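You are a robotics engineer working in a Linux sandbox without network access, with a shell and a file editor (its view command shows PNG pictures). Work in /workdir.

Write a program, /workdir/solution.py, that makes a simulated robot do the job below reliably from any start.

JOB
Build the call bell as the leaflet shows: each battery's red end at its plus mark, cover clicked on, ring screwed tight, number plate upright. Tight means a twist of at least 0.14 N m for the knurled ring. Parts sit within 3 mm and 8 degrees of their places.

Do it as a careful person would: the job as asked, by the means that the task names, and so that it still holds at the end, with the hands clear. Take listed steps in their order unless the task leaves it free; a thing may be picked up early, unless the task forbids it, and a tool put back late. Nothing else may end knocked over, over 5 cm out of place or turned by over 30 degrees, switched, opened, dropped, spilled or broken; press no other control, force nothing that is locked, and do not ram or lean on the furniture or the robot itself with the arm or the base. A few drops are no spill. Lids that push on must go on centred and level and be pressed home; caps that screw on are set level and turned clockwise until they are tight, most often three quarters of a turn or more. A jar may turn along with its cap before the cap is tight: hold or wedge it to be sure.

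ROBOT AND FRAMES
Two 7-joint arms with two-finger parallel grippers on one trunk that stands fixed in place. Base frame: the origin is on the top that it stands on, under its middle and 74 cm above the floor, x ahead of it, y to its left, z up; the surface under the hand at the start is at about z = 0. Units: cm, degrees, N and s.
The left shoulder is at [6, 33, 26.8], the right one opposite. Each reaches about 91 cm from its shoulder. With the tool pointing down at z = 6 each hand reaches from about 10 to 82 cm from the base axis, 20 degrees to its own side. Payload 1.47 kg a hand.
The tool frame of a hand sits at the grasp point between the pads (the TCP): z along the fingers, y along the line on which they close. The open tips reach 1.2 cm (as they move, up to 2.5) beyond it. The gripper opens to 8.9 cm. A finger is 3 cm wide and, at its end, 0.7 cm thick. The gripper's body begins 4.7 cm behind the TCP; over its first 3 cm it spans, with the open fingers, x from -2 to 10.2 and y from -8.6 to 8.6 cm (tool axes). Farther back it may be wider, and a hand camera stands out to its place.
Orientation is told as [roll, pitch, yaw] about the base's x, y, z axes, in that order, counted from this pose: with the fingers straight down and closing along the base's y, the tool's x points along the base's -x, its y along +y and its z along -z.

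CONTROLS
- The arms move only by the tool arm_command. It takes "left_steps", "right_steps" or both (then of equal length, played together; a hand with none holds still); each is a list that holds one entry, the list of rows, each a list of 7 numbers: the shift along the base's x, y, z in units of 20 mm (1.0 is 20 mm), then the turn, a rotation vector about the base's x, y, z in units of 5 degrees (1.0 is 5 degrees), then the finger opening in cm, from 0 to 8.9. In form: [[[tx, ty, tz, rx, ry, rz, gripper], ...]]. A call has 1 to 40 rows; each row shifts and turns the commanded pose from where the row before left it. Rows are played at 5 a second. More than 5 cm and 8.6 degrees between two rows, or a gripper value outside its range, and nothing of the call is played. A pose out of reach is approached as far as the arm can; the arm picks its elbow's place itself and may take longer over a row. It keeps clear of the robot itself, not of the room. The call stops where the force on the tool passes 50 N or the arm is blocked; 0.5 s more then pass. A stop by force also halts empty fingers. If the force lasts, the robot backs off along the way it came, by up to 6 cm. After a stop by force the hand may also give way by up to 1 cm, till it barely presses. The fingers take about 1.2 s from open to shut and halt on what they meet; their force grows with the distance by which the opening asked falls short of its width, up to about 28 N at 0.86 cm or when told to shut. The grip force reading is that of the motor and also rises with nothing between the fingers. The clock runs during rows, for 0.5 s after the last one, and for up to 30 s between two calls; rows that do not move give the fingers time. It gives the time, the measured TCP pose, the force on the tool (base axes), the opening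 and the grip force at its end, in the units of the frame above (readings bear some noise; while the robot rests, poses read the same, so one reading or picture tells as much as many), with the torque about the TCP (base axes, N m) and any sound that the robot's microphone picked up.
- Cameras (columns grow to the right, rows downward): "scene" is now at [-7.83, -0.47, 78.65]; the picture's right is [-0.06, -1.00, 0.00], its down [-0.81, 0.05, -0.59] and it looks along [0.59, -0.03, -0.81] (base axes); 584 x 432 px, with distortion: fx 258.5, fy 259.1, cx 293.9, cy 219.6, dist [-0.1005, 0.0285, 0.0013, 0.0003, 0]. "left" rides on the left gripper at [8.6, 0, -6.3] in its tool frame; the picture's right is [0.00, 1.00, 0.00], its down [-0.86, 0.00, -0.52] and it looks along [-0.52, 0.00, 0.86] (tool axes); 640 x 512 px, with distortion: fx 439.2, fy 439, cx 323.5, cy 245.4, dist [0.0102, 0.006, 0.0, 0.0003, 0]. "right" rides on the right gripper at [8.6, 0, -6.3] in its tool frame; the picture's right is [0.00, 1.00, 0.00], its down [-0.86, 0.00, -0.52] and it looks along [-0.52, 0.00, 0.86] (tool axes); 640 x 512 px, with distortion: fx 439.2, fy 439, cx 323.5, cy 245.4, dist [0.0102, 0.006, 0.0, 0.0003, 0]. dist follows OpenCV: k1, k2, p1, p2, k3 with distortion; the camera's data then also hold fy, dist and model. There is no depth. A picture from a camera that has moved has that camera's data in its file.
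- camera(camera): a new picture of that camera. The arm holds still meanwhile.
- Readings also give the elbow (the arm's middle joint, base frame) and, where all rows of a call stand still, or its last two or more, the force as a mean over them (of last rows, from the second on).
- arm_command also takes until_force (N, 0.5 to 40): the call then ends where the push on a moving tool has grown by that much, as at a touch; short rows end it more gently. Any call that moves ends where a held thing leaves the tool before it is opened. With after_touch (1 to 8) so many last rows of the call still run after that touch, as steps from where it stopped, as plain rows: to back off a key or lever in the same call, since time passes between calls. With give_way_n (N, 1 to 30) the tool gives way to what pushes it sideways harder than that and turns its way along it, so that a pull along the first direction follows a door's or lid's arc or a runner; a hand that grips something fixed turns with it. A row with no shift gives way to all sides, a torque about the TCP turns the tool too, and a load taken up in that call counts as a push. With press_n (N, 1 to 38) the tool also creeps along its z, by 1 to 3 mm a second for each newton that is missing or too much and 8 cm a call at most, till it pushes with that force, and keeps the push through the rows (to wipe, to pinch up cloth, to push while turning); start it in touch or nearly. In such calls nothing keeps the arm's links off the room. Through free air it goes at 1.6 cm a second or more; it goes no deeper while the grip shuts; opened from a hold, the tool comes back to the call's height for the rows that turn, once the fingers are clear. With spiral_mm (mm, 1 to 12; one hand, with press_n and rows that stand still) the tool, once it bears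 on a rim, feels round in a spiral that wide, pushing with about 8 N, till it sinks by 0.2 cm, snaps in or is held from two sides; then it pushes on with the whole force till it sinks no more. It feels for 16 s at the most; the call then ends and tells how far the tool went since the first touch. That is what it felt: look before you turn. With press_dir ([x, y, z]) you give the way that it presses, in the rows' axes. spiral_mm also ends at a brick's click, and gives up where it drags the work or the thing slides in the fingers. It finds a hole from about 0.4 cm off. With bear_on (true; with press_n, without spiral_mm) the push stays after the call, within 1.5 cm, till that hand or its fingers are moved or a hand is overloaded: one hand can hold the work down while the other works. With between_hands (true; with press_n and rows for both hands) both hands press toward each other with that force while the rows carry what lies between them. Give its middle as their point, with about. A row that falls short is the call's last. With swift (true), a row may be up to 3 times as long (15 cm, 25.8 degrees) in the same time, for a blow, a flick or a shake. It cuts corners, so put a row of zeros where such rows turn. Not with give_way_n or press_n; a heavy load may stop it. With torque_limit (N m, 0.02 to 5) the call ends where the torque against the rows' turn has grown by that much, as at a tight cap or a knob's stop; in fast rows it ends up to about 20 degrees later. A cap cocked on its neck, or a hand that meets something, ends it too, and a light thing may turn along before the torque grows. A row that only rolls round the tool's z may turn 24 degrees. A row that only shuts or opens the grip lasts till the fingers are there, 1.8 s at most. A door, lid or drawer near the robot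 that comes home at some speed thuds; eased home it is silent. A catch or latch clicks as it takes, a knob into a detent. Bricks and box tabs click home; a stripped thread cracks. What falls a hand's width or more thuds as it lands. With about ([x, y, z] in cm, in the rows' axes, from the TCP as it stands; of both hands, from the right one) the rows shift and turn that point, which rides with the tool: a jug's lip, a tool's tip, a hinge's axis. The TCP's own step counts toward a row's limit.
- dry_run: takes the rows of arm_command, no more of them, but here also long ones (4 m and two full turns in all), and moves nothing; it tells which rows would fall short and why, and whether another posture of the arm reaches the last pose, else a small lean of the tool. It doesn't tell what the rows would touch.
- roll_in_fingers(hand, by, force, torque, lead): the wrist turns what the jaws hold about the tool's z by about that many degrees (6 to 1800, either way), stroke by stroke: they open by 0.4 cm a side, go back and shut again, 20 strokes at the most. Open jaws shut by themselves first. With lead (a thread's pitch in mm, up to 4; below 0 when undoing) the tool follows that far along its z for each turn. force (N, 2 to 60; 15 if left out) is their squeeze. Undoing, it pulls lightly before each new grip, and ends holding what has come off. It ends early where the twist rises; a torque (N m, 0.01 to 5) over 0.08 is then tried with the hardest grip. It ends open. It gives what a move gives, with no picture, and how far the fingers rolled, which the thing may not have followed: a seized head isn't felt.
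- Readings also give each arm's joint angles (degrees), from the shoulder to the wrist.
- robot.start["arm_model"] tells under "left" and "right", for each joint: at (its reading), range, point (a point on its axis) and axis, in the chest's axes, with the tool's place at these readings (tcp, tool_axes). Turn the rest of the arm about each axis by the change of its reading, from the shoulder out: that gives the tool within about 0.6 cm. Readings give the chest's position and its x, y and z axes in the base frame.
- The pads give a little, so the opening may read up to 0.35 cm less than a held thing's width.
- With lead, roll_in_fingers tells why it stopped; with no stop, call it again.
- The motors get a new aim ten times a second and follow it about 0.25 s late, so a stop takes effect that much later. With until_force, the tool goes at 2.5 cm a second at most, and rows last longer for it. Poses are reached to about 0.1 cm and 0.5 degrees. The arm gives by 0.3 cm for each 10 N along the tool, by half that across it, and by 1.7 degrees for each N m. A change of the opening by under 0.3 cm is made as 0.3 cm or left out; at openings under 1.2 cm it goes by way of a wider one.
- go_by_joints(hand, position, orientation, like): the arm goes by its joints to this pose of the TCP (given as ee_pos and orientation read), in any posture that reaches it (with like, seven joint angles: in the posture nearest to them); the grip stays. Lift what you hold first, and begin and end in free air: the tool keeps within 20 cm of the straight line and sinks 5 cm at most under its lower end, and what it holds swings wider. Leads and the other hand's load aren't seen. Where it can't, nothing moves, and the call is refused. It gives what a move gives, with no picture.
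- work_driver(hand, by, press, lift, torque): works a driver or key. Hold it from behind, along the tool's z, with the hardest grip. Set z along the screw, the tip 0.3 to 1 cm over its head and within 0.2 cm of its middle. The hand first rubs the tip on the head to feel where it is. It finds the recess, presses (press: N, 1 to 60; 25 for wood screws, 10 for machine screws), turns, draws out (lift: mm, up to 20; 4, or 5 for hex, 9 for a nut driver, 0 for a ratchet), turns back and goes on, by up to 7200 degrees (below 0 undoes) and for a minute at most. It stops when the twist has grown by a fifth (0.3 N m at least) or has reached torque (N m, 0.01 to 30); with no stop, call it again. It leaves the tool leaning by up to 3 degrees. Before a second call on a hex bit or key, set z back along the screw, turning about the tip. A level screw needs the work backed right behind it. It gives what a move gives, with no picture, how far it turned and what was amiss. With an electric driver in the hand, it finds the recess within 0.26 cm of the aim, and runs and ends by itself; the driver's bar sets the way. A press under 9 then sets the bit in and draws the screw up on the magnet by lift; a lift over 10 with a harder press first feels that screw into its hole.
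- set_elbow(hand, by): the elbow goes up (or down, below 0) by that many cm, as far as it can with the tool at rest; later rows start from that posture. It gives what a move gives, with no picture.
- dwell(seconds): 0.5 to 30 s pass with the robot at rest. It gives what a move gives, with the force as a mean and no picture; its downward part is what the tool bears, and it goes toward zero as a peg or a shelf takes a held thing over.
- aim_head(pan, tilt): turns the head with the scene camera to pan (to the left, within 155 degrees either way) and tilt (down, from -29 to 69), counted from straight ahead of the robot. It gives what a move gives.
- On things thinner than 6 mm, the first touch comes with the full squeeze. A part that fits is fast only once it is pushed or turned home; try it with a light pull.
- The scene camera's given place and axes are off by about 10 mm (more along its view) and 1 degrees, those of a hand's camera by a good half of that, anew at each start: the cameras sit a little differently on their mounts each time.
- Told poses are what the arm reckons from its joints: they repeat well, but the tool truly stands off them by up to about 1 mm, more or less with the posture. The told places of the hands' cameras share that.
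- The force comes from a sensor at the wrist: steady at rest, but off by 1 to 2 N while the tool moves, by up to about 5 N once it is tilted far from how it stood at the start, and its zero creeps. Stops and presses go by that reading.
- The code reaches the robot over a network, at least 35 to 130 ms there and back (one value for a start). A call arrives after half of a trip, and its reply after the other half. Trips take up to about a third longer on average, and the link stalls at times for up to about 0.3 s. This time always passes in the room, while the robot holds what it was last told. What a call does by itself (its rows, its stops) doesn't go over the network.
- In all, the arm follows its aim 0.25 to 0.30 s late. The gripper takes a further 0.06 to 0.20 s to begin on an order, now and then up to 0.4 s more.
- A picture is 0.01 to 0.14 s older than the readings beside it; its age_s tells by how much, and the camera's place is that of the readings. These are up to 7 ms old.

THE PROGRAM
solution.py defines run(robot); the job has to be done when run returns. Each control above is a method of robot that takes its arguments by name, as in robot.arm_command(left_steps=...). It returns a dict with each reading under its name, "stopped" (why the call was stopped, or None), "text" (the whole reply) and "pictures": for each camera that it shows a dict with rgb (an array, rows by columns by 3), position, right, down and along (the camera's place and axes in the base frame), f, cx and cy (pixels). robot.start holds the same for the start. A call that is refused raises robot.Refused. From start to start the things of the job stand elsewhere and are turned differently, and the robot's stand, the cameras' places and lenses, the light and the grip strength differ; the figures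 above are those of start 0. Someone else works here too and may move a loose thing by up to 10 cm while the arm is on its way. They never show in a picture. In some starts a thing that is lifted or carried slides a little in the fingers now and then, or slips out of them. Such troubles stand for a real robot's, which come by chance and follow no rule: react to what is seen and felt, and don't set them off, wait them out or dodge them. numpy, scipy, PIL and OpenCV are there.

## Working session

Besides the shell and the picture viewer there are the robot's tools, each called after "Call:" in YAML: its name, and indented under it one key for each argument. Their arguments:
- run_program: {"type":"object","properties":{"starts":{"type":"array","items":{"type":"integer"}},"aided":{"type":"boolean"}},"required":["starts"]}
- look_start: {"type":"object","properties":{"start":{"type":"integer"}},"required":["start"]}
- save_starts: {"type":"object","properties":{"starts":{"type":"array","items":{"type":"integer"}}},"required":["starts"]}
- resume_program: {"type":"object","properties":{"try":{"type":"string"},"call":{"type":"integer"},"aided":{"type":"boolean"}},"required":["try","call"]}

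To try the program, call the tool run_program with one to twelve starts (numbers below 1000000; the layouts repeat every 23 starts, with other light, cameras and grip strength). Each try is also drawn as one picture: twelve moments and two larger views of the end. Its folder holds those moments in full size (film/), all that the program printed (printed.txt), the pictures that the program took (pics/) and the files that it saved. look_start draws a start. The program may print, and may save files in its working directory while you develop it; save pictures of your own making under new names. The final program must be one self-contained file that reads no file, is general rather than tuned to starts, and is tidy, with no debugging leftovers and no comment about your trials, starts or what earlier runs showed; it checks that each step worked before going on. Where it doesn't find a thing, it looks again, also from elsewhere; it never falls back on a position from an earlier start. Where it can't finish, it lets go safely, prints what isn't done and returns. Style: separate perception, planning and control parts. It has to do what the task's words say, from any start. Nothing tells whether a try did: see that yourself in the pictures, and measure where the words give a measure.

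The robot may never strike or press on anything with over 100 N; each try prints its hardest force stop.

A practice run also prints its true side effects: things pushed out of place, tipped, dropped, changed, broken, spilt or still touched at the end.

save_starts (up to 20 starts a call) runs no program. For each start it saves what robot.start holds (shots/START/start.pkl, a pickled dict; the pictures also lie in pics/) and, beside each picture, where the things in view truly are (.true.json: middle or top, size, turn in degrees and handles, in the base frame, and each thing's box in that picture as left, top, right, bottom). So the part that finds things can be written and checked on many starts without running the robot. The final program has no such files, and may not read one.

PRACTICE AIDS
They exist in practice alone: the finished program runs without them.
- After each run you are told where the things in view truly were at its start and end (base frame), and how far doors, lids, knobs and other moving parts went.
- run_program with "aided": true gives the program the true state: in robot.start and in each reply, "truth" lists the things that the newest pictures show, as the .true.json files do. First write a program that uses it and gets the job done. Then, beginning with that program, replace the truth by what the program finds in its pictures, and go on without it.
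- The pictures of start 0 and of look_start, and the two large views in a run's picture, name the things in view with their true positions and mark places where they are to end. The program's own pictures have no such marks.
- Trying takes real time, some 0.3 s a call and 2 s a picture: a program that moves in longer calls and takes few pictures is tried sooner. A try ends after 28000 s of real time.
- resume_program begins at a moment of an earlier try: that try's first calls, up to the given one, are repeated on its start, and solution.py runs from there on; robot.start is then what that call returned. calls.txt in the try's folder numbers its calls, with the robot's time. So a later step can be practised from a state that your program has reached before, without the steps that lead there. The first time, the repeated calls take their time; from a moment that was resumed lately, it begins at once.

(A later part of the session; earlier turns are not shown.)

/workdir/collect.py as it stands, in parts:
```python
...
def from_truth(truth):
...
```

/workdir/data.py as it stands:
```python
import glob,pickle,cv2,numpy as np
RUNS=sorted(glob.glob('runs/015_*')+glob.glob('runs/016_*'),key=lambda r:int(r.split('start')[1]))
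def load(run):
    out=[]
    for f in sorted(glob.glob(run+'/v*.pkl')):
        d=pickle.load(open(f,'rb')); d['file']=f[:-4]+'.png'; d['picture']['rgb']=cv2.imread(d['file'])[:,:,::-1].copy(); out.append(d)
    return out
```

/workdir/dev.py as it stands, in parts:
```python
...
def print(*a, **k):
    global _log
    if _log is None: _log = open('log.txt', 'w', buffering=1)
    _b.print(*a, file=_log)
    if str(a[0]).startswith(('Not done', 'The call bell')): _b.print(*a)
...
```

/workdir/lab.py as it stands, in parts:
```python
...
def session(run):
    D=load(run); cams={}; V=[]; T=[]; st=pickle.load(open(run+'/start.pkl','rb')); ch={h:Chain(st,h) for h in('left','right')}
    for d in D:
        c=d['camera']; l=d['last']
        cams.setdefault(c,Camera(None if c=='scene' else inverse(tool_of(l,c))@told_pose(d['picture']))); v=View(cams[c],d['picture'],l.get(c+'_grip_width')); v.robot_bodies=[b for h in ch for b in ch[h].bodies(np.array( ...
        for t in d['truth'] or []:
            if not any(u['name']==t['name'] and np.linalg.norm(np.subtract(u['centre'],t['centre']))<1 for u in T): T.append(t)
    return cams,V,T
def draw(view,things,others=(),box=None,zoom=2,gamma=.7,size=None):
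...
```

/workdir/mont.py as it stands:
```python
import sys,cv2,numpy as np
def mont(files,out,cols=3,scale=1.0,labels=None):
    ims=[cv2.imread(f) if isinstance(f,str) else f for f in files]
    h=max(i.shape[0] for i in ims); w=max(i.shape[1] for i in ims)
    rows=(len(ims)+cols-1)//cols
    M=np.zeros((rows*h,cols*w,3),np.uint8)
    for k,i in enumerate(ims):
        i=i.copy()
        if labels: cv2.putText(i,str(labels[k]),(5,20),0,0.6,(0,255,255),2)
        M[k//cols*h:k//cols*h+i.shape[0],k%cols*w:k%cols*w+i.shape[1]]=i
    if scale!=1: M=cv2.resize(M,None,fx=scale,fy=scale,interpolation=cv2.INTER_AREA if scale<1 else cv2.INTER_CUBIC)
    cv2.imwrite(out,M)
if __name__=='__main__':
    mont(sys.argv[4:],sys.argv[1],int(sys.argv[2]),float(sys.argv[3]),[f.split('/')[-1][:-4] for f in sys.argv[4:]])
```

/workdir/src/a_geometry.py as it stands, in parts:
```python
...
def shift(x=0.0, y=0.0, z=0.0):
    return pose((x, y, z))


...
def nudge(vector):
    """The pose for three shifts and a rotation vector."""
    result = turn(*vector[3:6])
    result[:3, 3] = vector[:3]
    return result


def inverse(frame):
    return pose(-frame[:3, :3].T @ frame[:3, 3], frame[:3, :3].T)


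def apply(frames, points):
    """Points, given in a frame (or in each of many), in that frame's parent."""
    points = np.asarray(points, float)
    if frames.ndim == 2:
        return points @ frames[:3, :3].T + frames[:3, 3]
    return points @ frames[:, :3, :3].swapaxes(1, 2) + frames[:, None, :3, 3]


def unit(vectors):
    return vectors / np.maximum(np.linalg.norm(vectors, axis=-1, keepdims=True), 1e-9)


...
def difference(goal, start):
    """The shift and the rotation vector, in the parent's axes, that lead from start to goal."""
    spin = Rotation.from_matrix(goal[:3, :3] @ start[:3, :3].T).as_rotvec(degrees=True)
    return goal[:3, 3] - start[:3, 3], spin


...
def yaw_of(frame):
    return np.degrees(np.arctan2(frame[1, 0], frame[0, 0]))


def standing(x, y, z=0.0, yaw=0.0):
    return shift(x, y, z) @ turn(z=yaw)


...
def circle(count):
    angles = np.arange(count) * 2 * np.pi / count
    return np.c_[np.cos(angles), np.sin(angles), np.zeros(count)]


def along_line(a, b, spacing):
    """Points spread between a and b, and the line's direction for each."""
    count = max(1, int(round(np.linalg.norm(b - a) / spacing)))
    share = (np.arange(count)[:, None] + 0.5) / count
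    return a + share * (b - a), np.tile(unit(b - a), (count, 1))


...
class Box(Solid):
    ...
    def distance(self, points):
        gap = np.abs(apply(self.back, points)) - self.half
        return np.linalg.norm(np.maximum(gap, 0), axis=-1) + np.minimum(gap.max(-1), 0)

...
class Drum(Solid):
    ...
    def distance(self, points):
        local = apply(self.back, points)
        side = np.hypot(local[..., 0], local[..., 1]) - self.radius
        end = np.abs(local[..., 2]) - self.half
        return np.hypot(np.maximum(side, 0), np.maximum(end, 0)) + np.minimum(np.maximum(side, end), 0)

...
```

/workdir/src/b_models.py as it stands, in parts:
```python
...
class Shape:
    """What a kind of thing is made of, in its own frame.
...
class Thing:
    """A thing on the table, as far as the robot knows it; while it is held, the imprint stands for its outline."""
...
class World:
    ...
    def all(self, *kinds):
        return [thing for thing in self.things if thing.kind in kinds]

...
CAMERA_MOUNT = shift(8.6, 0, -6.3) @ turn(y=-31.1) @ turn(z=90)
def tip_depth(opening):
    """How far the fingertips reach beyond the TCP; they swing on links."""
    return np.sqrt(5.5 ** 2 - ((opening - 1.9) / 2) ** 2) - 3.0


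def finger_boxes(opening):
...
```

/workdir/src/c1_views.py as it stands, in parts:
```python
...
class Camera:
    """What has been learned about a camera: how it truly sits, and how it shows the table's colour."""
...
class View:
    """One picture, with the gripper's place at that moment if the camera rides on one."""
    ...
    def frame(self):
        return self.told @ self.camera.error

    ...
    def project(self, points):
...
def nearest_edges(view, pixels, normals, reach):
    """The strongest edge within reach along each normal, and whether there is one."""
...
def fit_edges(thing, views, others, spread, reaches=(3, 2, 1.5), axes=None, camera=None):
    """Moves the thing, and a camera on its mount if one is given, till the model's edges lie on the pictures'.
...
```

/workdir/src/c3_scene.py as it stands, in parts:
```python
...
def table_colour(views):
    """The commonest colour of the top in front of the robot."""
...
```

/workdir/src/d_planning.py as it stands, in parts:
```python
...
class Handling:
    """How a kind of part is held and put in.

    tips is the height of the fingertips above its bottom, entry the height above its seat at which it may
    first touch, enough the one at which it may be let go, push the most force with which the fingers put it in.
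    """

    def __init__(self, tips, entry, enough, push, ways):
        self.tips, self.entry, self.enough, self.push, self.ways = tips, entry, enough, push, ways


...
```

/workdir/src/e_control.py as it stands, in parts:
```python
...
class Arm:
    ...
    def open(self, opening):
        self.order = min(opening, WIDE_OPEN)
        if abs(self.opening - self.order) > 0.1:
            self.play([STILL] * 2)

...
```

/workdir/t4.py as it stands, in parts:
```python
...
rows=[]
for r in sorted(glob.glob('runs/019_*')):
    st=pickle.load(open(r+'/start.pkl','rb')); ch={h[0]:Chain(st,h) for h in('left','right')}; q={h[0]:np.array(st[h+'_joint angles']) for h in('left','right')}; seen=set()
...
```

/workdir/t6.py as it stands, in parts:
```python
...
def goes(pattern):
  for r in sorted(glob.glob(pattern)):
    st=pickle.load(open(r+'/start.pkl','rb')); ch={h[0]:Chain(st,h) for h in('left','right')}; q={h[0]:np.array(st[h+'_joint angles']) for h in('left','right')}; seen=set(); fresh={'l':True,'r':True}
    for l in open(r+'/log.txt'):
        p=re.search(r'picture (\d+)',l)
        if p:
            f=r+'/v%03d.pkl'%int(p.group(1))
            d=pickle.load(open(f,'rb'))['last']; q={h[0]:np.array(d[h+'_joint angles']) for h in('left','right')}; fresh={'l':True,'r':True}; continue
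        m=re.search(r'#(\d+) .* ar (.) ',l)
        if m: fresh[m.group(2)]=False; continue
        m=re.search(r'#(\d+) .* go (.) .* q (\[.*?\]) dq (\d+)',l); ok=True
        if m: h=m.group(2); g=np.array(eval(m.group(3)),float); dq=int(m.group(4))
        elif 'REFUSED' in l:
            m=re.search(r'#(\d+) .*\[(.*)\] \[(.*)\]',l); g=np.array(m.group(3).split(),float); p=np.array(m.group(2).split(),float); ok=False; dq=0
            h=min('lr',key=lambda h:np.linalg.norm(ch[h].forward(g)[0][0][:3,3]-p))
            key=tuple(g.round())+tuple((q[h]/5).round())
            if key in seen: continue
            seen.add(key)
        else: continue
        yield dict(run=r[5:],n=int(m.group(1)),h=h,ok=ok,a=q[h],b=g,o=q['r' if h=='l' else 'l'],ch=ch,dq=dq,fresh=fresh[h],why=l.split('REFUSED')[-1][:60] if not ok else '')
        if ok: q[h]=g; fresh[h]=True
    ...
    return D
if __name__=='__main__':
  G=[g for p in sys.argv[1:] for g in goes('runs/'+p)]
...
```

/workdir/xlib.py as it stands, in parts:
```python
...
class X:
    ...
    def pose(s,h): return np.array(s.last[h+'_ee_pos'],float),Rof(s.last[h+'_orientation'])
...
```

```bash
cd /workdir && cat >> lab.py <<'E'

import re
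def replay(run):
    """session with the cameras calibrated as in the log"""
    cams,V,T=session(run); hand=None
    for l in open(run+'/log.txt'):
        m=re.search(r'picture \d+ (\w+)',l)
        if m: hand=m.group(1)
        if l.startswith('calibrate'):
            e=np.array(re.findall(r'\[(.*?)\]',l)[1].split(),float); cams[hand].error=nudge(e); cams[hand].calibrated=True
    for h,c in cams.items(): c.table=table_colour([v for v in V if v.camera is c][:4])
    return cams,[None]+V
def truths(view,kind=None):
    T=pickle.load(open(view.file[:-4]+'.pkl','rb'))['truth'] or []
    return [t for t in from_truth([t for t in T if 'centre' in t]).things if kind in(None,t.kind)]
def sheet(ims,name,cols=4):
    ims=list(ims); ims+=[ims[0]*0]*(-len(ims)%cols); cv2.imwrite('v/'+name,np.vstack([np.hstack(ims[i:i+cols]) for i in range(0,len(ims),cols)]))
E
cat > e4.py <<'E'
from lab import *
cams,V=replay('runs/021_start11'); ims=[]
for n,(x,y,z,yaw) in [(17,(26.05,4.9,1.44,11.5)),(18,(26.05,4.9,1.44,11.5)),(37,(30.41,22.63,.7,169.2)),(38,(30.41,22.63,.7,169.2)),(39,(30.55,22.74,.7,169.5)),(40,(30.7,22.8,.7,169.5)),(41,(30.24,22.87,.54,169.1)),(42,(30.24,22.87,.54,169.1))]:
    t=Thing('battery',standing(x,y,z-.7,yaw)); tr=min(truths(V[n],'battery'),key=lambda b:np.linalg.norm(b.middle-t.middle)); print(n,tr.middle,yaw_of(tr.frame),V[n].eye)
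    ims.append(cv2.resize(draw(V[n],[t]),(320,320)))
sheet(ims,'a.png')
E
python e4.py
```

```text
17 [25.9  4.9  1.7] -169.00000000000003 [35.    2.84 19.43]
18 [25.9  4.9  1.7] -169.00000000000003 [26.45 -7.94 16.98]
37 [30.1 22.7  0.7] -11.0 [21.5  19.94 18.53]
38 [30.1 22.7  0.7] -11.0 [35.04 14.93 18.43]
39 [30.1 22.7  0.7] -11.0 [42.32 20.81 10.6 ]
40 [30.1 22.8  0.7] -11.0 [41.04 21.17  5.05]
41 [30.1 22.8  0.7] -11.0 [43.3  19.84 15.97]
42 [30.1 22.8  0.7] -11.0 [31.08 10.   15.91]
```

View /workdir/v/a.png

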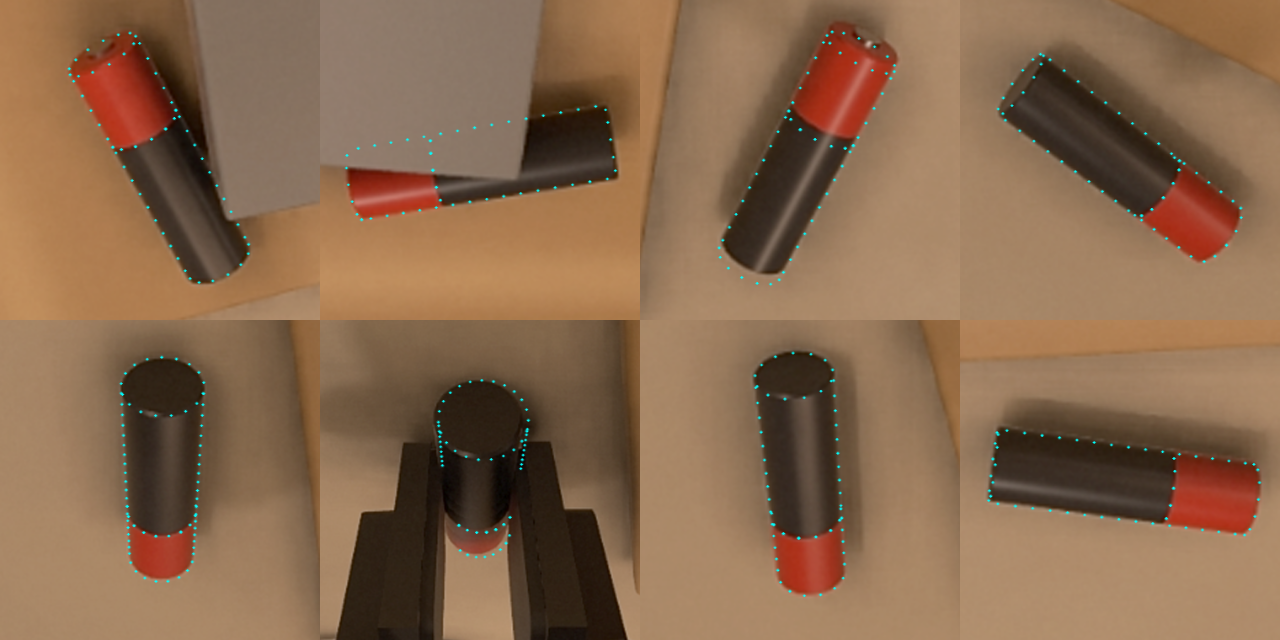

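```bash
cd /workdir && cat > e5.py <<'E'
from lab import *
for s in sys.argv[1:]:
    run='runs/021_start'+s; cams,V=replay(run); pic=0; line=s+':'
    for l in open(run+'/log.txt'):
        m=re.search(r'picture (\d+)',l)
        if m: pic=int(m.group(1))
        m=re.match(r'locate (\w+) \[(.*?)\] yaw (\S+) tilt (\S+) \[(.*)\]',l)
        if m and min(map(float,m.group(5).split()))>.5:
            k=m.group(1); c=np.array(m.group(2).split(),float); t=Thing(k); t.frame=standing(*c,float(m.group(3)))@pose(-t.shape.middle); vs=V[pic-1:pic+1]
            T=truths(vs[1]); tr=[x for x in T if x.kind==k and np.linalg.norm(x.middle-c)<1.5]
            if not tr: continue
            tr=tr[0]; o=[x for x in T if x is not tr]
            if any(x.kind=='foot' and x.distance(c)<3 for x in T): continue
            sh=fit_edges(t,vs,o,(.3,.3,.3,.05,.05,3),(4,3,2,1.5)); d=t.middle-tr.middle
            line+=' %s(%d,%d)%+.2f'%(k[:3],c[0],c[1],d[2])
            for b in o:
                if 'board' in b.kind and b.distance(c)<3.5:
                    z=b.frame[2,3]; sh=fit_edges(b,vs,[x for x in T if x is not b],(.3,.3,.3,.05,.05,2),(6,4,2,1.5)); line+='/b%+.2f'%(b.frame[2,3])
        if l.startswith('   foot ['):
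            f=truths(V[pic],'foot')
            if f:
                f=f[0]; f.frame[2,3]=0; sh=fit_edges(f,[V[pic]],[x for x in truths(V[pic]) if x.kind!='foot'],(.2,.2,.3,.08,.08,1),(6,4,2,1.5)); line+=' f%+.2f'%f.frame[2,3]
        m=re.match(r'\s+(first touch|touch|pressed|after spiral) (\S+)',l)
        if m: line+=' %s=%s'%(m.group(1)[:2].upper(),m.group(2))+('\n    ' if m.group(1)=='first touch' else '')
    print(line,flush=True)
E
python e5.py 11 5 2 0 1 8
```

```text
11: bat(22,14)-0.22/b-0.26 bat(26,4)-0.26/b-0.25 bat(25,4)-0.24/b-0.24 bat(26,4)-0.26/b-0.24 bat(25,4)-0.25/b-0.25 bat(26,4)-0.23/b-0.24 bat(26,4)+0.02/b-0.16 f-0.09 f+0.02 FI=0.53
     AF=0.53 TO=0.37 PR=0.04 bat(30,22)+0.05/b-0.15 bat(30,22)-0.20/b-0.09 bat(30,22)-0.18/b-0.09 bat(30,22)-0.21/b-0.12 bat(30,22)-0.21/b-0.13 bat(30,22)-0.20/b-0.12 bat(30,22)-0.17/b-0.11 bat(30,22)-0.22/b-0.12 bat(30,22)-0.20/b-0.13 bat(30,22)-0.18/b-0.11 bat(30,22)-0.17/b-0.12 bat(30,22)-0.21/b-0.13
5: bat(16,-34)-0.40 bat(16,-34)-0.20 bat(16,-34)-0.15 bat(16,-34)-0.38 bat(16,-34)-0.24 bat(16,-34)-0.12 f-0.09 f-0.08 FI=1.02
     AF=0.28 TO=0.41 PR=0.09 bat(12,-22)-0.12 f+0.06 f+0.04 FI=0.40
     AF=-0.10 f-0.03 f-0.06 f+0.07 f+0.05 FI=0.48
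     AF=-0.11 TO=0.15 PR=0.08 cov(29,-24)-0.11/b-0.08 f-0.12 f-0.10 FI=0.05
     TO=0.20 PR=0.06 mod(20,17)-0.24/b-0.21 f-0.07 f-0.05 FI=-0.12
     but(32,26)-0.22/b-0.05 f-0.33 f-0.33 FI=-0.05
     f-0.03 f-0.05 FI=0.25
     rin(29,17)-0.14/b-0.09 f-0.16 f-0.08 FI=-0.11
     f-0.19 f-0.11 f-0.30 f-0.23 pla(35,17)-0.35/b-0.11 f-0.12 f-0.10 FI=0.66
     AF=-0.37
2: bat(13,-8)-0.02 f-0.03 f-0.02 FI=0.55
     AF=-0.02 TO=0.02 PR=0.00 bat(17,-28)+0.12 bat(32,-3)+0.02 f+0.01 f+0.05 FI=0.59
     AF=-0.04 TO=0.01 PR=0.00 cov(27,-20)-0.05/b-0.13 f+0.03 f+0.02 FI=0.09
     TO=0.13 PR=0.00 mod(17,21)-0.00/b-0.05 f+0.02 f+0.01 FI=0.62
     AF=0.03 but(35,14)-0.08/b-0.05 f-0.01 f-0.01 FI=0.96
     but(32,-2)-0.05 f-0.03 f-0.01 FI=0.39
     f-0.05 f-0.02 FI=0.37
     f-0.02 f-0.04 FI=0.11
     rin(25,29)-0.06/b-0.07 rin(28,23)-0.06/b-0.07 f-0.03 f-0.03 FI=-0.02
     f+0.04 f+0.03 f+0.05 f+0.03 pla(34,23)-0.06/b-0.10 f+0.01 f+0.02 FI=0.99
     AF=-0.08
0: bat(38,6)-0.03/b-0.06 f+0.04 f+0.03 FI=0.56
     AF=-0.03 TO=0.01 PR=0.01 bat(29,11)-0.08/b-0.12 f-0.02 f-0.02 FI=0.49
     AF=-0.17 TO=0.02 PR=0.03 cov(33,0)-0.05/b-0.08 f-0.04 f-0.00 FI=0.12
     TO=0.16 PR=0.02 mod(69,4)-0.14/b-0.10 f+0.01 f-0.03 FI=-0.06
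     but(65,11)-0.08/b-0.08 f-0.10 f-0.02 FI=-0.01
     rin(82,3)-0.22/b-0.05 rin(48,21)-0.11 rin(48,21)-0.07 rin(55,20)+0.23 f-0.02 f-0.03 FI=0.50
     AF=0.17 rin(54,20)-0.08 f-0.03 f-0.01 FI=-0.03
     f-0.02 f-0.03 f-0.06 f-0.03 pla(73,0)-0.09/b-0.08 f+0.02 f+0.00 FI=1.08
     AF=0.25 f-0.02 f-0.03 FI=0.93
     AF=-0.06
1: bat(22,8)-0.05 bat(28,6)-0.04/b-0.09 bat(25,0)-0.08/b-0.10 f+0.02 f+0.01 FI=0.83
     AF=-0.07 TO=0.08 PR=0.04 bat(40,15)-0.15/b-0.07 f+0.02 f+0.01 FI=0.86
     AF=-0.02 TO=0.16 PR=0.04 cov(37,3)-0.11/b-0.08 f-0.03 f-0.01 FI=1.14
     AF=-0.10 TO=0.06 PR=0.05 mod(72,22)+0.01/b-0.04 f+0.00 f-0.03 FI=0.56
     AF=0.03 but(71,12)-0.12/b-0.04 f-0.01 f+0.02 FI=-0.08
     rin(78,11)-0.09/b-0.04 f+0.04 f+0.04 FI=0.78
     AF=-0.08 f+0.04 f+0.00 FI=0.72
     AF=-0.24 f-0.16 f-0.12 f-0.18 f-0.17 pla(76,4)-0.00/b-0.05 f+0.02 f-0.01 FI=1.00
     AF=-0.03
8: bat(37,22)+0.04/b-0.06 f-0.02 f-0.01 FI=0.44
     AF=-0.06 TO=0.00 PR=0.03 bat(25,15)-0.00/b-0.02 f+0.04 f+0.06 FI=0.55
     AF=-0.05 TO=0.02 PR=0.00 cov(33,3)-0.00/b-0.07 f-0.05 f-0.04 FI=1.32
     AF=-0.05 TO=0.01 PR=0.01 mod(71,18)-0.08/b-0.09 f+0.03 f-0.00 FI=-0.01
     but(78,14)-0.11/b-0.13 f+0.03 f+0.01 FI=-0.07
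     rin(71,8)-0.08/b-0.06 f-0.01 f+0.06 FI=-0.09
     f-0.02 f+0.00 f+0.00 f-0.00 f+0.00 pla(70,2)-0.05/b-0.07 f+0.02 f+0.03 f+0.00 FI=0.97
     AF=-0.08
```

```bash
cd /workdir && cat > e4.py <<'E'
from lab import *
ims=[]
for s,n in (('11',7),('11',9),('5',6),('5',7)):
    cams,V=replay('runs/021_start'+s); v=V[n]; f=truths(v,'foot')[0]; f.frame[2,3]=0
    g=Thing('foot',v.tool); g.shape=Shape(finger_boxes(v.opening),{})
    ims.append(draw(v,[f,g],box=(0,0,640,512),zoom=1.1))
sheet(ims,'a.png',2)
E
python e4.py
```

```text
(no output)
```

View /workdir/v/a.png

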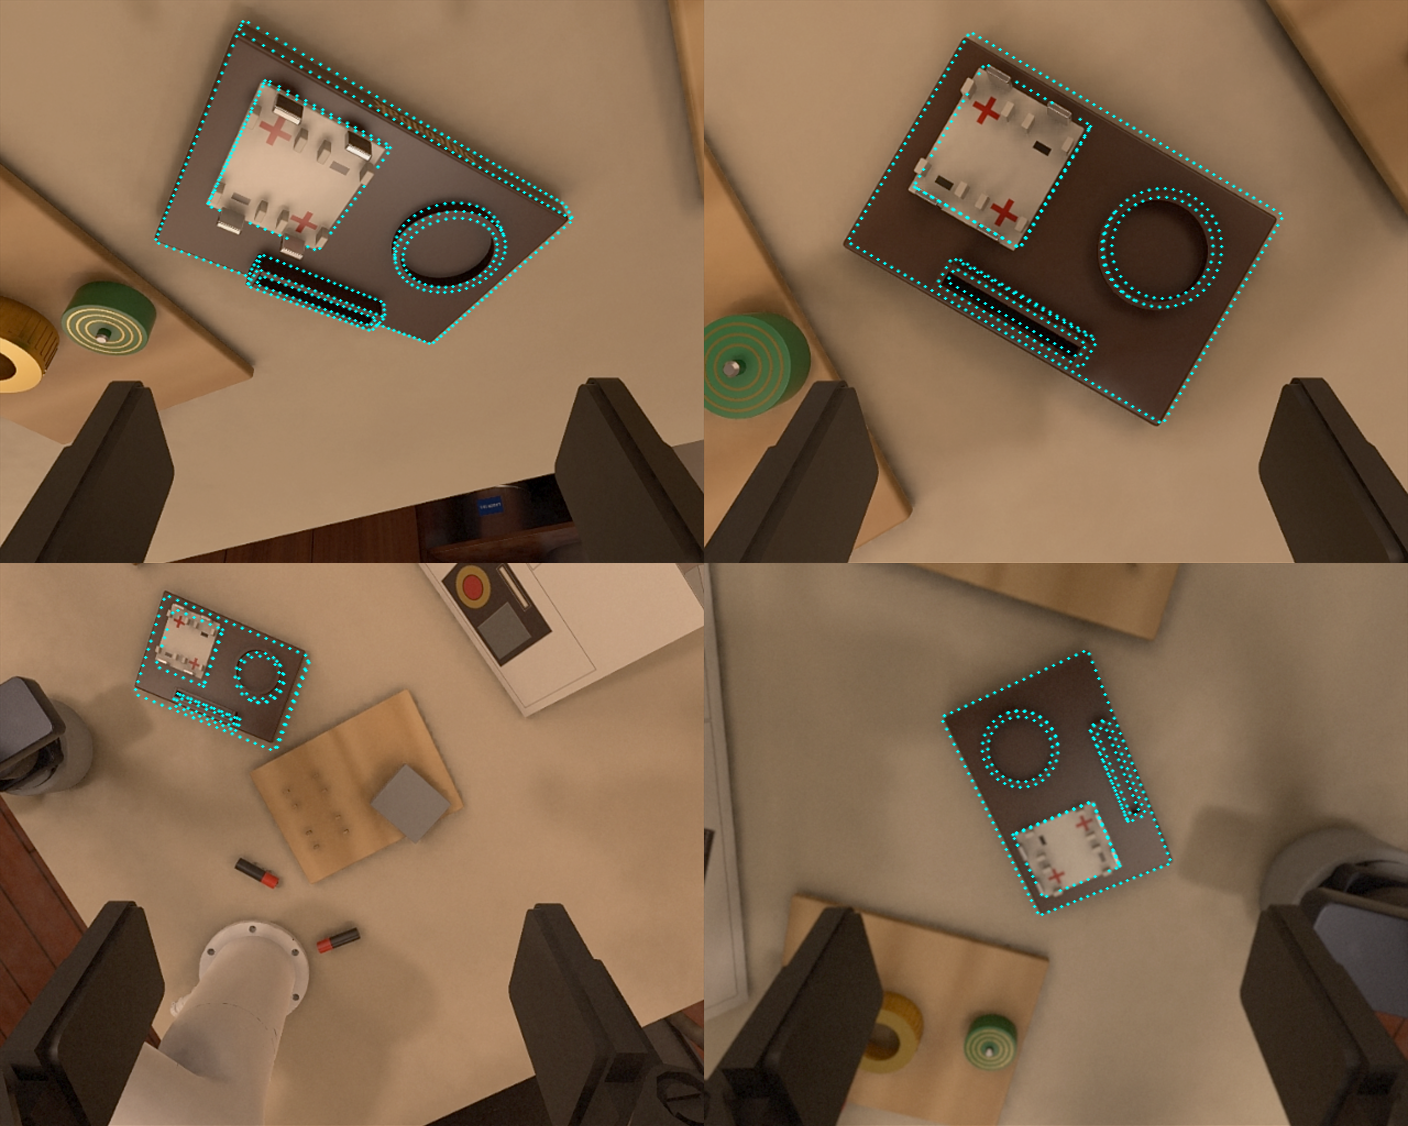

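```bash
cd /workdir && cat > e6.py <<'E'
from lab import *
# finger edge points per calibration session
def lines(p,w,sp=.12):
    far,tip,near,top,out,ch=p; i=w/2; t=tip_depth(w); L=[]
    for s in(-1,1):
        for a,b in (((-far,i,t-3.0),(-far,i,t-.5)),((-1.1,i,t+tip),(1.0,i,t+tip)),((near,i+.25,t+top),(near,i+.5,t+top)),((near,i+out,t-.5),(near,i+out+ch,t-1.5))):
            L.append(along_line(np.array(a)*(1,s,1),np.array(b)*(1,s,1),sp))
    return L
if __name__=='__main__':
  S=[]
  for run in sorted(glob.glob('runs/019_*')+glob.glob('runs/021_*')):
    if run.startswith('runs/019') and int(run.split('start')[1]) in(0,1,2,8,14): continue
    pic=0; C=[]
    for l in open(run+'/log.txt'):
        m=re.search(r'picture (\d+)',l)
        if m: pic=int(m.group(1))
        if l.startswith('calibrate'):
            g=re.findall(r'\[(.*?)\]',l); f=np.array(g[2].split(),float); C.append((pic,standing(f[0],f[1],0,float(l.split()[-1]))))
    cams,V=replay(run)
    for pic,f in C:
        vs=V[pic-4:pic+1]
        for v in vs: v.robot_bodies=[]; v.rgb=v.rgb.astype(np.float16)
        S.append((run,vs,f))
  pickle.dump([(r,[v.__dict__|{'camera':v.camera.__dict__} for v in vs],f) for r,vs,f in S],open('/tmp/calsets.pkl','wb'))
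  print([(r[5:],vs[0].name,vs[0].opening) for r,vs,f in S])
E
python e6.py
cat > e7.py <<'E'
from e6 import *
def sets():
    out=[]
    for r,ds,f in pickle.load(open('/tmp/calsets.pkl','rb')):
        c=Camera(); c.__dict__.update(ds[0]['camera']); vs=[]
        for d in ds:
            v=View.__new__(View); v.__dict__.update(d); v.camera=c; v.rgb=v.rgb.astype(np.float32); vs.append(v)
        out.append((r,vs,f))
    return out
if __name__=='__main__':
  ims=[]
  for r,vs,f in sets()[:9:2]:
    v=vs[3]; P=np.concatenate([l[0] for l in lines((1.55,0,1.55,0,.7,0),v.opening)]); im=(255*(cv2.imread(v.file)/255.)**.6).astype(np.uint8); im=cv2.resize(im,None,fx=2,fy=2,interpolation=cv2.INTER_CUBIC)
    for u in v.project(apply(v.tool,P))*2+.5: cv2.circle(im,tuple(int(x*16) for x in u),16,(255,255,0),-1,cv2.LINE_AA,4)
    ims.append(im[580:])
  sheet(ims[:3],'a.png',1)
E
python e7.py
```

```text
[('019_start10', 'left', 8.87), ('019_start10', 'right', 8.87), ('019_start3', 'left', 8.88), ('019_start6', 'left', 8.88), ('021_start0', 'left', 8.88), ('021_start1', 'left', 8.9), ('021_start11', 'left', 8.88), ('021_start14', 'left', 8.88), ('021_start14', 'right', 8.88), ('021_start16', 'left', 8.88), ('021_start16', 'right', 8.88), ('021_start2', 'left', 8.88), ('021_start2', 'right', 8.88), ('021_start5', 'left', 8.88), ('021_start8', 'left', 8.88), ('021_start9', 'left', 8.88)]
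```

View /workdir/v/a.png

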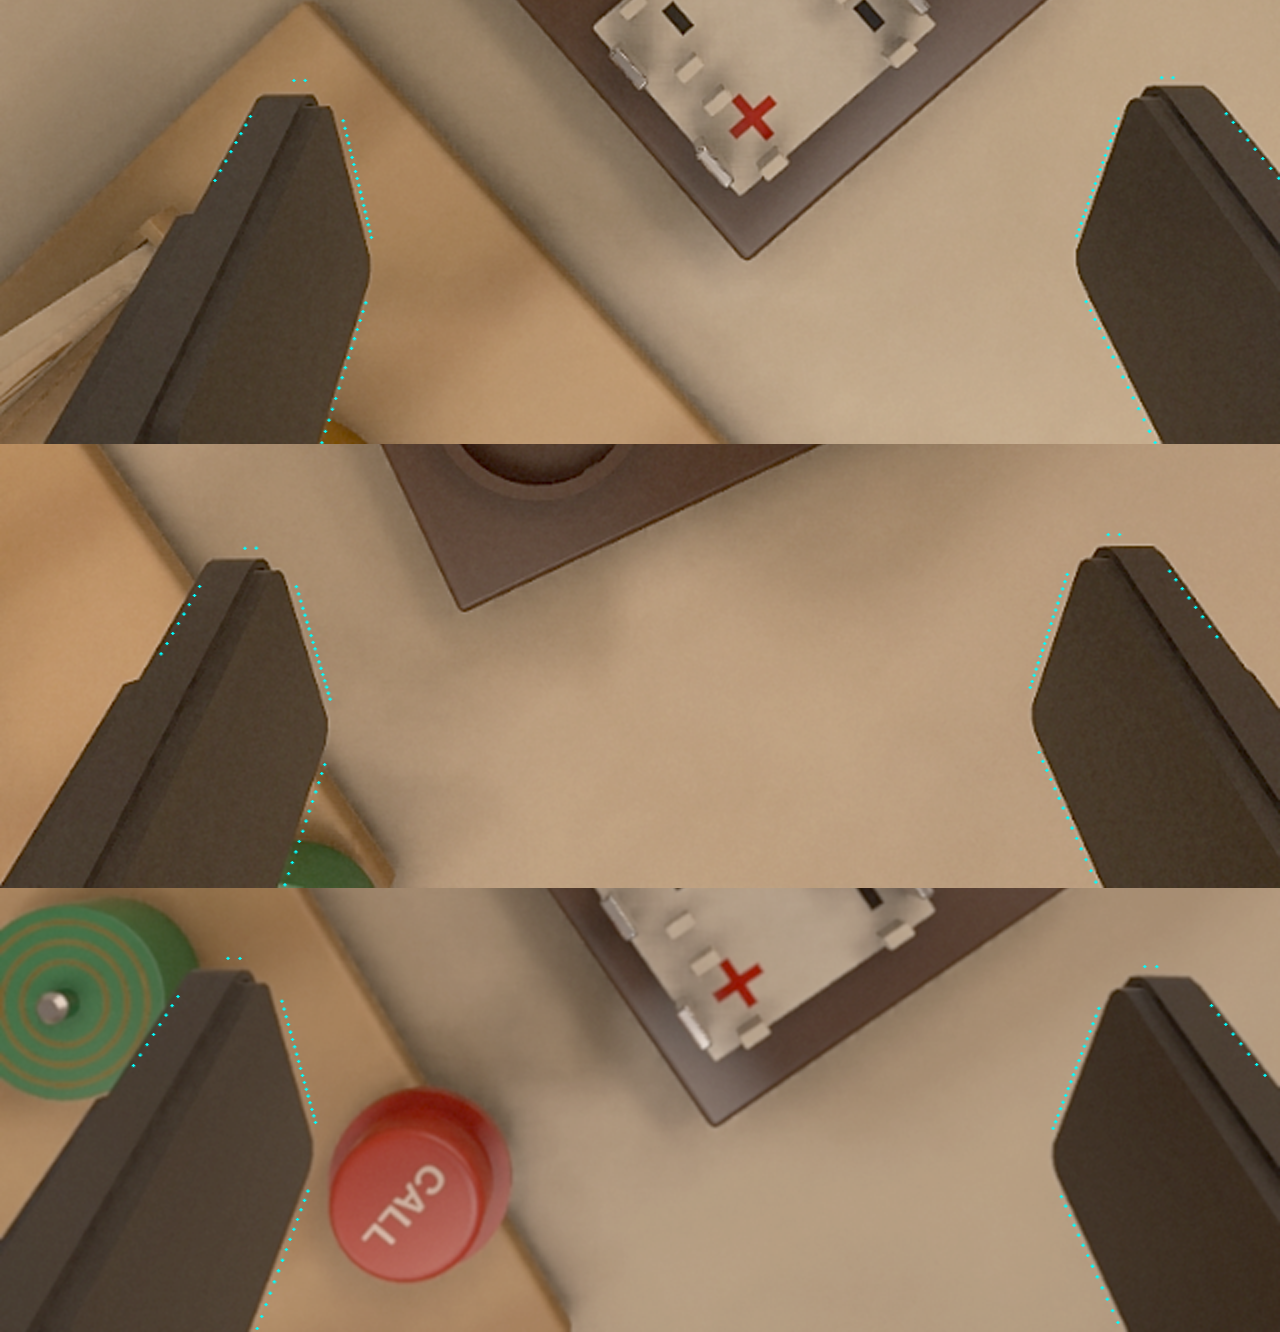

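```bash
cd /workdir && cat > e8.py <<'E'
from e7 import *
S=sets(); W=8.9; i=W/2; t=tip_depth(W); print(t)
E0=np.array([((-1.5,i,t-2.7),(-1.5,i,t-.7)),((-.9,i,t-.05),(1.0,i,t-.05)),((1.4,i+.3,t-.15),(1.4,i+.6,t-.15)),((1.5,i+.7,t-.6),(1.5,i+.8,t-1.4))])
def segs(E): return [along_line(a*(1,s,1),b*(1,s,1),np.linalg.norm(e[1]-e[0])/n) for s in(-1,1) for (a,b),e,n in zip(E,E0,(16,16,5,10))]
def pts(E): return np.concatenate([l[0] for l in segs(E)]),np.concatenate([l[1] for l in segs(E)])
def model(p):
    E=E0.copy(); E[0,:,0]+=p[0]; E[0,:,1]+=p[1]; E[1,:,1]+=p[1]; E[1,:,2]+=p[2]; E[2,:,2]+=p[3]; E[3,0,1]+=p[4]; E[3,1,1]+=p[5]; E[0,0,1]+=p[6];E[1,0,2]+=p[7]; return E
p=np.zeros(8); err0=[vs[0].camera.error for r,vs,f in S]; X=np.zeros((len(S),6))
for reach in (6,3,2):
    M=[]
    P,D=pts(model(p))
    for r,vs,f in S:
        px=vs[0].project(apply(vs[0].tool,P)); n=unit(vs[0].project(apply(vs[0].tool,P+.01*D))-px)@[[0,1],[-1,0]]
        o=[]
        for v in vs:
            e,ok=nearest_edges(v,px,n,reach); o.append(np.where(ok&((px>4)&(px<v.size-5)).all(1),((e-px)*n).sum(1),np.nan))
        o=np.array(o); k=np.isfinite(o).sum(0)>1; m=np.nanmedian(o[:,k],0); M.append((k,px[k]+m[:,None]*n[k],n[k]))
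    def res(z):
        P,_=pts(model(z[:8])); out=[z[:8]/.3]
        for (r,vs,f),(k,e,n),x,e0 in zip(S,M,z[8:].reshape(-1,6),err0):
            v=vs[0]; v.camera.error=e0@shift(z=24)@nudge(x)@shift(z=-24); out+=[((v.project(apply(v.tool,P[k]))-e)*n).sum(1)/.3,x/(.06,.06,.1,.25,.25,.15)]
        return np.concatenate(out)
    z=least_squares(res,np.r_[p,X.ravel()],loss='soft_l1').x; p=z[:8]; X=z[8:].reshape(-1,6); r=res(z); print(reach,p,np.sqrt(np.mean(r**2))*.3)
np.set_printoptions(precision=3); print(model(p)); np.set_printoptions(precision=2)
for (r,vs,f),x,e0 in zip(S,X,err0):
    v=vs[0]; print(r[5:],v.name,x,'tcp shift',apply(inverse(v.tool)@v.told@v.camera.error@inverse(e0)@inverse(v.told)@v.tool,[0,0,2]))
E
python e8.py
```

```text
1.2426406871192848Traceback (most recent call last):
  File "/workdir/e8.py", line 23, in <module>
    z=least_squares(res,np.r_[p,X.ravel()],loss='soft_l1').x; p=z[:8]; X=z[8:].reshape(-1,6); r=res(z); print(reach,p,np.sqrt(np.mean(r**2))*.3)
      ~~~~~~~~~~~~~^^^^^^^^^^^^^^^^^^^^^^^^^^^^^^^^^^^^^^^
    return func(*args, **kwargs)
    result = trf(vector_fun.fun, vector_fun.jac, x0, f0, J0, lb, ub, ftol, xtol,
                 gtol, max_nfev, x_scale, loss_function, tr_solver,
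                 tr_options.copy(), verbose, callback=callback_wrapped)
    return trf_no_bounds(
        fun, jac, x0, f0, J0, ftol, xtol, gtol, max_nfev, x_scale,
        loss_function, tr_solver, tr_options, verbose, callback=callback)
    f_new = fun(x_new)
    self._update_fun()
    ~~~~~~~~~~~~~~~~^^
    self.f = self.fun_wrapped(xp_copy(self.x))
             ~~~~~~~~~~~~~~~~^^^^^^^^^^^^^^^^^
    return np.atleast_1d(self.fun(x))
                         ~~~~~~~~^^^
    return self.f(x, *self.args, **self.kwargs)
           ~~~~~~^^^^^^^^^^^^^^^^^^^^^^^^^^^^^^
  File "/workdir/e8.py", line 21, in res
    v=vs[0]; v.camera.error=e0@shift(z=24)@nudge(x)@shift(z=-24); out+=[((v.project(apply(v.tool,P[k]))-e)*n).sum(1)/.3,x/(.06,.06,.1,.25,.25,.15)]
                                                                                                 ~^^^
IndexError: boolean index did not match indexed array along axis 0; size of axis is 96 but size of corresponding boolean axis is 94
```

```bash
cd /workdir && sed -i 's/np.linalg.norm(e\[1\]-e\[0\])\/n/np.linalg.norm(b-a)\/n/' e8.py && python e8.py
```

```text
1.2426406871192848
6 [-0.19  0.15  0.25  0.28  0.17  0.07  0.01 -0.02] 1.6308016971142336
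3 [-0.16  0.1   0.12  0.17  0.09 -0.01 -0.   -0.01] 0.4567420455574458
2 [-0.16  0.1   0.1   0.15  0.08 -0.02 -0.   -0.01] 0.4213545810825423
[[[-1.662  4.546 -1.457]
  [-1.662  4.548  0.543]]

 [[-0.9    4.548  1.286]
  [ 1.     4.548  1.296]]

 [[ 1.4    4.75   1.242]
  [ 1.4    5.05   1.242]]

 [[ 1.5    5.23   0.643]
  [ 1.5    5.23  -0.157]]]
019_start10 left [ 0.02  0.02 -0.04 -0.13 -0.04  0.42] tcp shift [0.03 0.   1.96]
019_start10 right [-0.06  0.03  0.04 -0.04 -0.32  0.11] tcp shift [-0.04  0.01  2.02]
019_start3 left [ 0.01  0.02  0.04 -0.08  0.08 -0.09] tcp shift [-0.02  0.    2.03]
019_start6 left [-0.01 -0.01  0.02 -0.    0.07 -0.36] tcp shift [ 0.   -0.01  2.02]
021_start0 left [ 0.01 -0.02 -0.01  0.09 -0.03  0.14] tcp shift [-0.    0.01  2.  ]
021_start1 left [ 0.01  0.01 -0.01  0.28 -0.14 -0.03] tcp shift [-0.07  0.05  1.96]
021_start11 left [ 1.31 -0.12 -0.08  0.23  6.5  -0.71] tcp shift [ 0.07 -0.06  2.01]
021_start14 left [-0.02 -0.01 -0.05 -0.02 -0.04  0.05] tcp shift [ 0.04 -0.01  1.96]
021_start14 right [-0.   -0.    0.03  0.01 -0.13 -0.26] tcp shift [-0.01  0.04  2.03]
021_start16 left [ 0.01 -0.02  0.04  0.06 -0.1  -0.07] tcp shift [-0.02  0.04  2.04]
021_start16 right [-0.05  0.02  0.01  0.34 -0.3   0.04] tcp shift [-0.09  0.01  1.97]
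021_start2 left [ 0.05  0.01  0.04 -0.11  0.2  -0.14] tcp shift [-0.    0.01  2.04]
021_start2 right [-0.03  0.05  0.02  0.08  0.03 -0.06] tcp shift [-0.07 -0.03  1.99]
021_start5 left [-0.27  0.17 -0.05 -0.24 -0.97 -0.58] tcp shift [-0.07 -0.04  1.89]
021_start8 left [-0.02 -0.02  0.02 -0.16  0.41 -0.4 ] tcp shift [ 0.04 -0.1   2.05]
021_start9 left [ 0.21 -0.09 -0.01  0.07  0.83  0.88] tcp shift [ 0.06 -0.05  2.04]
```

```bash
cd /workdir && cat > e9.py <<'E'
from e7 import *
ims=[]
for r,vs,f in sets():
  if r.endswith(('021_start11','021_start5','021_start9')):
    v=vs[3]; P=np.concatenate([l[0] for l in lines((1.5,-.05,1.45,-.15,.75,0),v.opening)]); im=(255*(cv2.imread(v.file)/255.)**.6).astype(np.uint8); im=cv2.resize(im,None,fx=1.5,fy=1.5,interpolation=cv2.INTER_CUBIC)
    for u in v.project(apply(v.tool,P))*1.5+.25: cv2.circle(im,tuple(int(x*16) for x in u),16,(255,255,0),-1,cv2.LINE_AA,4)
    ims.append(im[440:]); print(r,np.r_[difference(v.camera.mount,CAMERA_MOUNT)],v.focal,v.centre,v.lens)
sheet(ims[:3],'a.png',1)
E
python e9.py
```

```text
runs/021_start11 [ 0.08 -0.14 -0.1   0.03 -0.05  0.02] [439.2 439. ] [323.5 245.4] [0.01 0.01 0.   0.   0.  ]
runs/021_start5 [ 0.09 -0.09 -0.1  -0.07 -0.09 -0.05] [439.2 439. ] [323.5 245.4] [0.01 0.01 0.   0.   0.  ]
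runs/021_start9 [ 0.09 -0.13 -0.09 -0.12 -0.19 -0.04] [439.2 439. ] [323.5 245.4] [0.01 0.01 0.   0.   0.  ]
```

View /workdir/v/a.png

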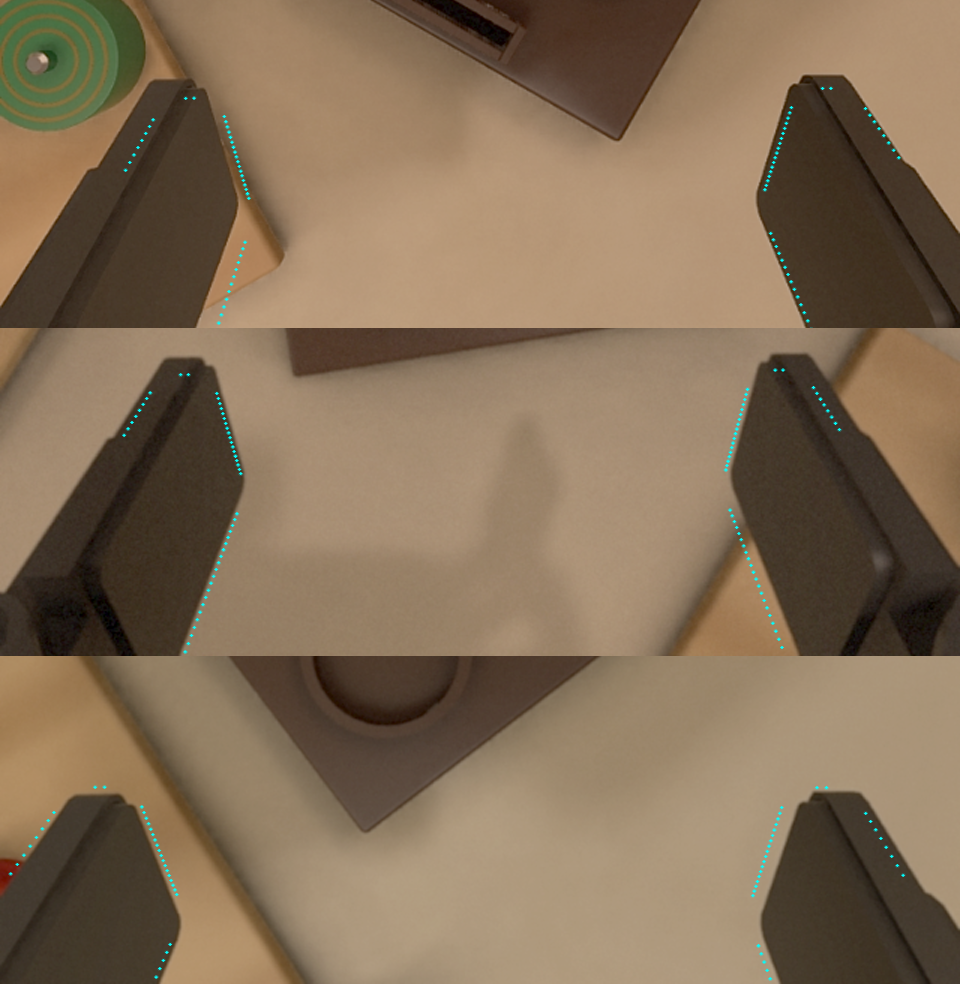

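```bash
cd /workdir && cat > e8.py <<'E'
from e7 import *
S=sets(); W=8.9; i=W/2; t=tip_depth(W)
E0=np.array([((-1.5,i,t-2.7),(-1.5,i,t-.7)),((-.9,i,t-.05),(1.0,i,t-.05)),((1.4,i+.3,t-.15),(1.4,i+.6,t-.15)),((1.5,i+.7,t-.6),(1.5,i+.7,t-1.4))])
def segs(E): return [along_line(a*(1,s,1),b*(1,s,1),np.linalg.norm(b-a)/n) for s in(-1,1) for (a,b),n in zip(E,(16,16,5,10))]
def pts(E): return np.concatenate([l[0] for l in segs(E)]),np.concatenate([l[1] for l in segs(E)])
def model(p):
    E=E0.copy(); E[0,:,0]+=p[0]; E[1,:,2]+=p[1]; E[2,:,2]+=p[2]; E[3,:,1]+=p[3]; return E
p=np.zeros(4); err0=[vs[0].camera.error for r,vs,f in S]; X=np.zeros((len(S),6)); C=[]
for r,vs,f in S:
    c=copy.copy(vs[0]); c.rgb=np.mean([v.rgb for v in vs],0); C.append(c)
for reach in (14,8,3,2,2):
    M=[]
    P,D=pts(model(p))
    for v in C:
        px=v.project(apply(v.tool,P)); n=unit(v.project(apply(v.tool,P+.01*D))-px)@[[0,1],[-1,0]]
        e,ok=nearest_edges(v,px,n,reach); k=ok&((px>4)&(px<v.size-5)).all(1); M.append((k,e[k],n[k]))
    def res(z,each=False):
        P,_=pts(model(z[:4])); out=[z[:4]/.3]
        for v,(k,e,n),x,e0 in zip(C,M,z[4:].reshape(-1,6),err0):
            v.camera.error=e0@shift(z=24)@nudge(x)@shift(z=-24); out+=[((v.project(apply(v.tool,P[k]))-e)*n).sum(1)/(.15*reach),x/(.06,.06,.1,.25,.25,.15)]
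        return out[1::2] if each else np.concatenate(out)
    z=least_squares(res,np.r_[p,X.ravel()],loss='soft_l1').x; p=z[:4]; X=z[4:].reshape(-1,6); r=res(z,True); print(reach,p)
np.set_printoptions(precision=3); print(model(p).reshape(4,6)); np.set_printoptions(precision=2)
for (run,vs,f),x,e0,rr in zip(S,X,err0,r):
    v=vs[0]; line='%s %s %s rms %.2f'%(run[9:],v.name[0],x,.3*np.sqrt(np.mean(rr**2)))
    for v in vs:
        t=Thing('foot',f); sh=fit_edges(t,[v],[],(.4,.4,.4,.01,.01,1),(10,6,4,2,1.5)); line+=' |%d %d %d %.1f'%(*np.rint(100*(t.frame-f)[:3,3]),sh[0])
    print(line)
pickle.dump([vs[0].camera.error for r,vs,f in S],open('/tmp/ferr.pkl','wb'))
E
python e8.py
```

```text
14 [ 0.03 -0.06  0.13  0.06]
8 [ 0.01 -0.06  0.1   0.04]
3 [-0.05 -0.05  0.05 -0.  ]
2 [-0.06 -0.05  0.04 -0.01]
2 [-0.06 -0.05  0.04 -0.01]
[[-1.564  4.45  -1.457 -1.564  4.45   0.543]
 [-0.9    4.45   1.145  1.     4.45   1.145]
 [ 1.4    4.75   1.131  1.4    5.05   1.131]
 [ 1.5    5.14   0.643  1.5    5.14  -0.157]]
start10 l [ 0.05  0.08  0.03 -0.    0.03  0.41] rms 0.11 |-7 -1 7 0.9 |-2 12 6 0.8 |11 6 5 0.9 |2 8 -3 0.9 |4 -9 3 0.8
start10 r [-0.04  0.08  0.08  0.16 -0.31  0.1 ] rms 0.07 |-11 -1 -2 0.9 |-9 10 -1 0.8 |9 2 3 0.7 |-3 11 -7 0.9 |-17 -6 -7 0.8
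start3 l [ 0.03  0.08  0.1   0.06  0.1  -0.1 ] rms 0.12 |-7 0 2 0.9 |2 12 -1 0.9 |14 3 -3 0.9 |2 7 -10 0.9 |2 -14 -3 1.0
start6 l [-0.02  0.03  0.08  0.23  0.06 -0.36] rms 0.10 |-1 4 -8 0.9 |9 10 -6 0.7 |9 -7 -12 0.8 |4 2 -7 0.9 |-6 11 -12 0.7
start0 l [0.04 0.02 0.04 0.3  0.07 0.12] rms 0.09 |0 -5 1 0.9 |3 11 -9 0.7 |9 4 -11 0.9 |-1 5 -4 0.9 |-13 4 -10 0.8
start1 l [ 0.01  0.06  0.06  0.49 -0.15 -0.04] rms 0.11 |2 -2 1 0.9 |6 11 0 0.8 |8 -1 -4 0.9 |1 8 0 0.9 |-8 9 -1 0.8
start11 l [ 0.13  0.13  0.09  0.63 -0.06 -0.47] rms 0.08 |-10 -3 4 1.0 |-10 22 -10 0.8 |7 11 3 0.8 |1 20 -3 0.9 |-22 6 -5 0.9
start14 l [-0.    0.04  0.04  0.16  0.01  0.04] rms 0.10 |-2 -1 -3 1.0 |-2 7 1 0.8 |3 2 0 0.9 |6 -1 -3 0.9 |-9 -5 -6 0.7
start14 r [ 0.01  0.05  0.07  0.21 -0.12 -0.25] rms 0.05 |-2 -1 3 0.9 |-8 -1 0 0.6 |-1 14 -4 0.8 |3 -8 -6 0.9 |-9 -6 -7 0.8
start16 l [ 0.02  0.03  0.1   0.29 -0.1  -0.06] rms 0.11 |-1 -1 -5 0.9 |5 12 -4 0.8 |9 -2 -7 0.9 |-1 4 -5 0.9 |-9 6 -8 0.8
start16 r [-0.04  0.08  0.1   0.43 -0.27  0.03] rms 0.07 |-5 4 0 1.0 |-8 13 -5 0.8 |9 1 6 0.8 |-3 9 -6 0.9 |-17 -5 -4 0.8
start2 l [ 0.03  0.08  0.11  0.    0.12 -0.14] rms 0.10 |-9 6 -4 0.9 |-10 -8 -6 0.9 |6 -17 -9 0.8 |-3 -8 -10 1.0 |11 8 -2 0.9
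start2 r [-0.02  0.1   0.08  0.3   0.04 -0.07] rms 0.09 |-5 -6 0 0.9 |16 -7 -2 0.9 |9 11 -5 0.9 |1 -3 -6 0.9 |-3 -13 2 0.8
start5 l [-0.05  0.04  0.02  1.11  0.15 -0.11] rms 0.18 |1 -15 2 0.8 |15 5 -4 0.8 |-5 -4 -8 0.8 |11 -2 4 0.9 |13 9 -7 0.7
start8 l [-0.03  0.02  0.08  0.02  0.34 -0.37] rms 0.10 |-5 2 -8 1.0 |-11 -4 -2 0.9 |4 -10 -10 0.9 |-4 6 -7 0.9 |-8 8 -4 0.7
start9 l [-0.01 -0.07  0.13  0.18  0.27  0.2 ] rms 0.12 |1 -2 -13 0.9 |5 8 -17 0.6 |10 -4 -27 0.8 |3 -6 -12 0.9 |-5 3 -15 0.6
```

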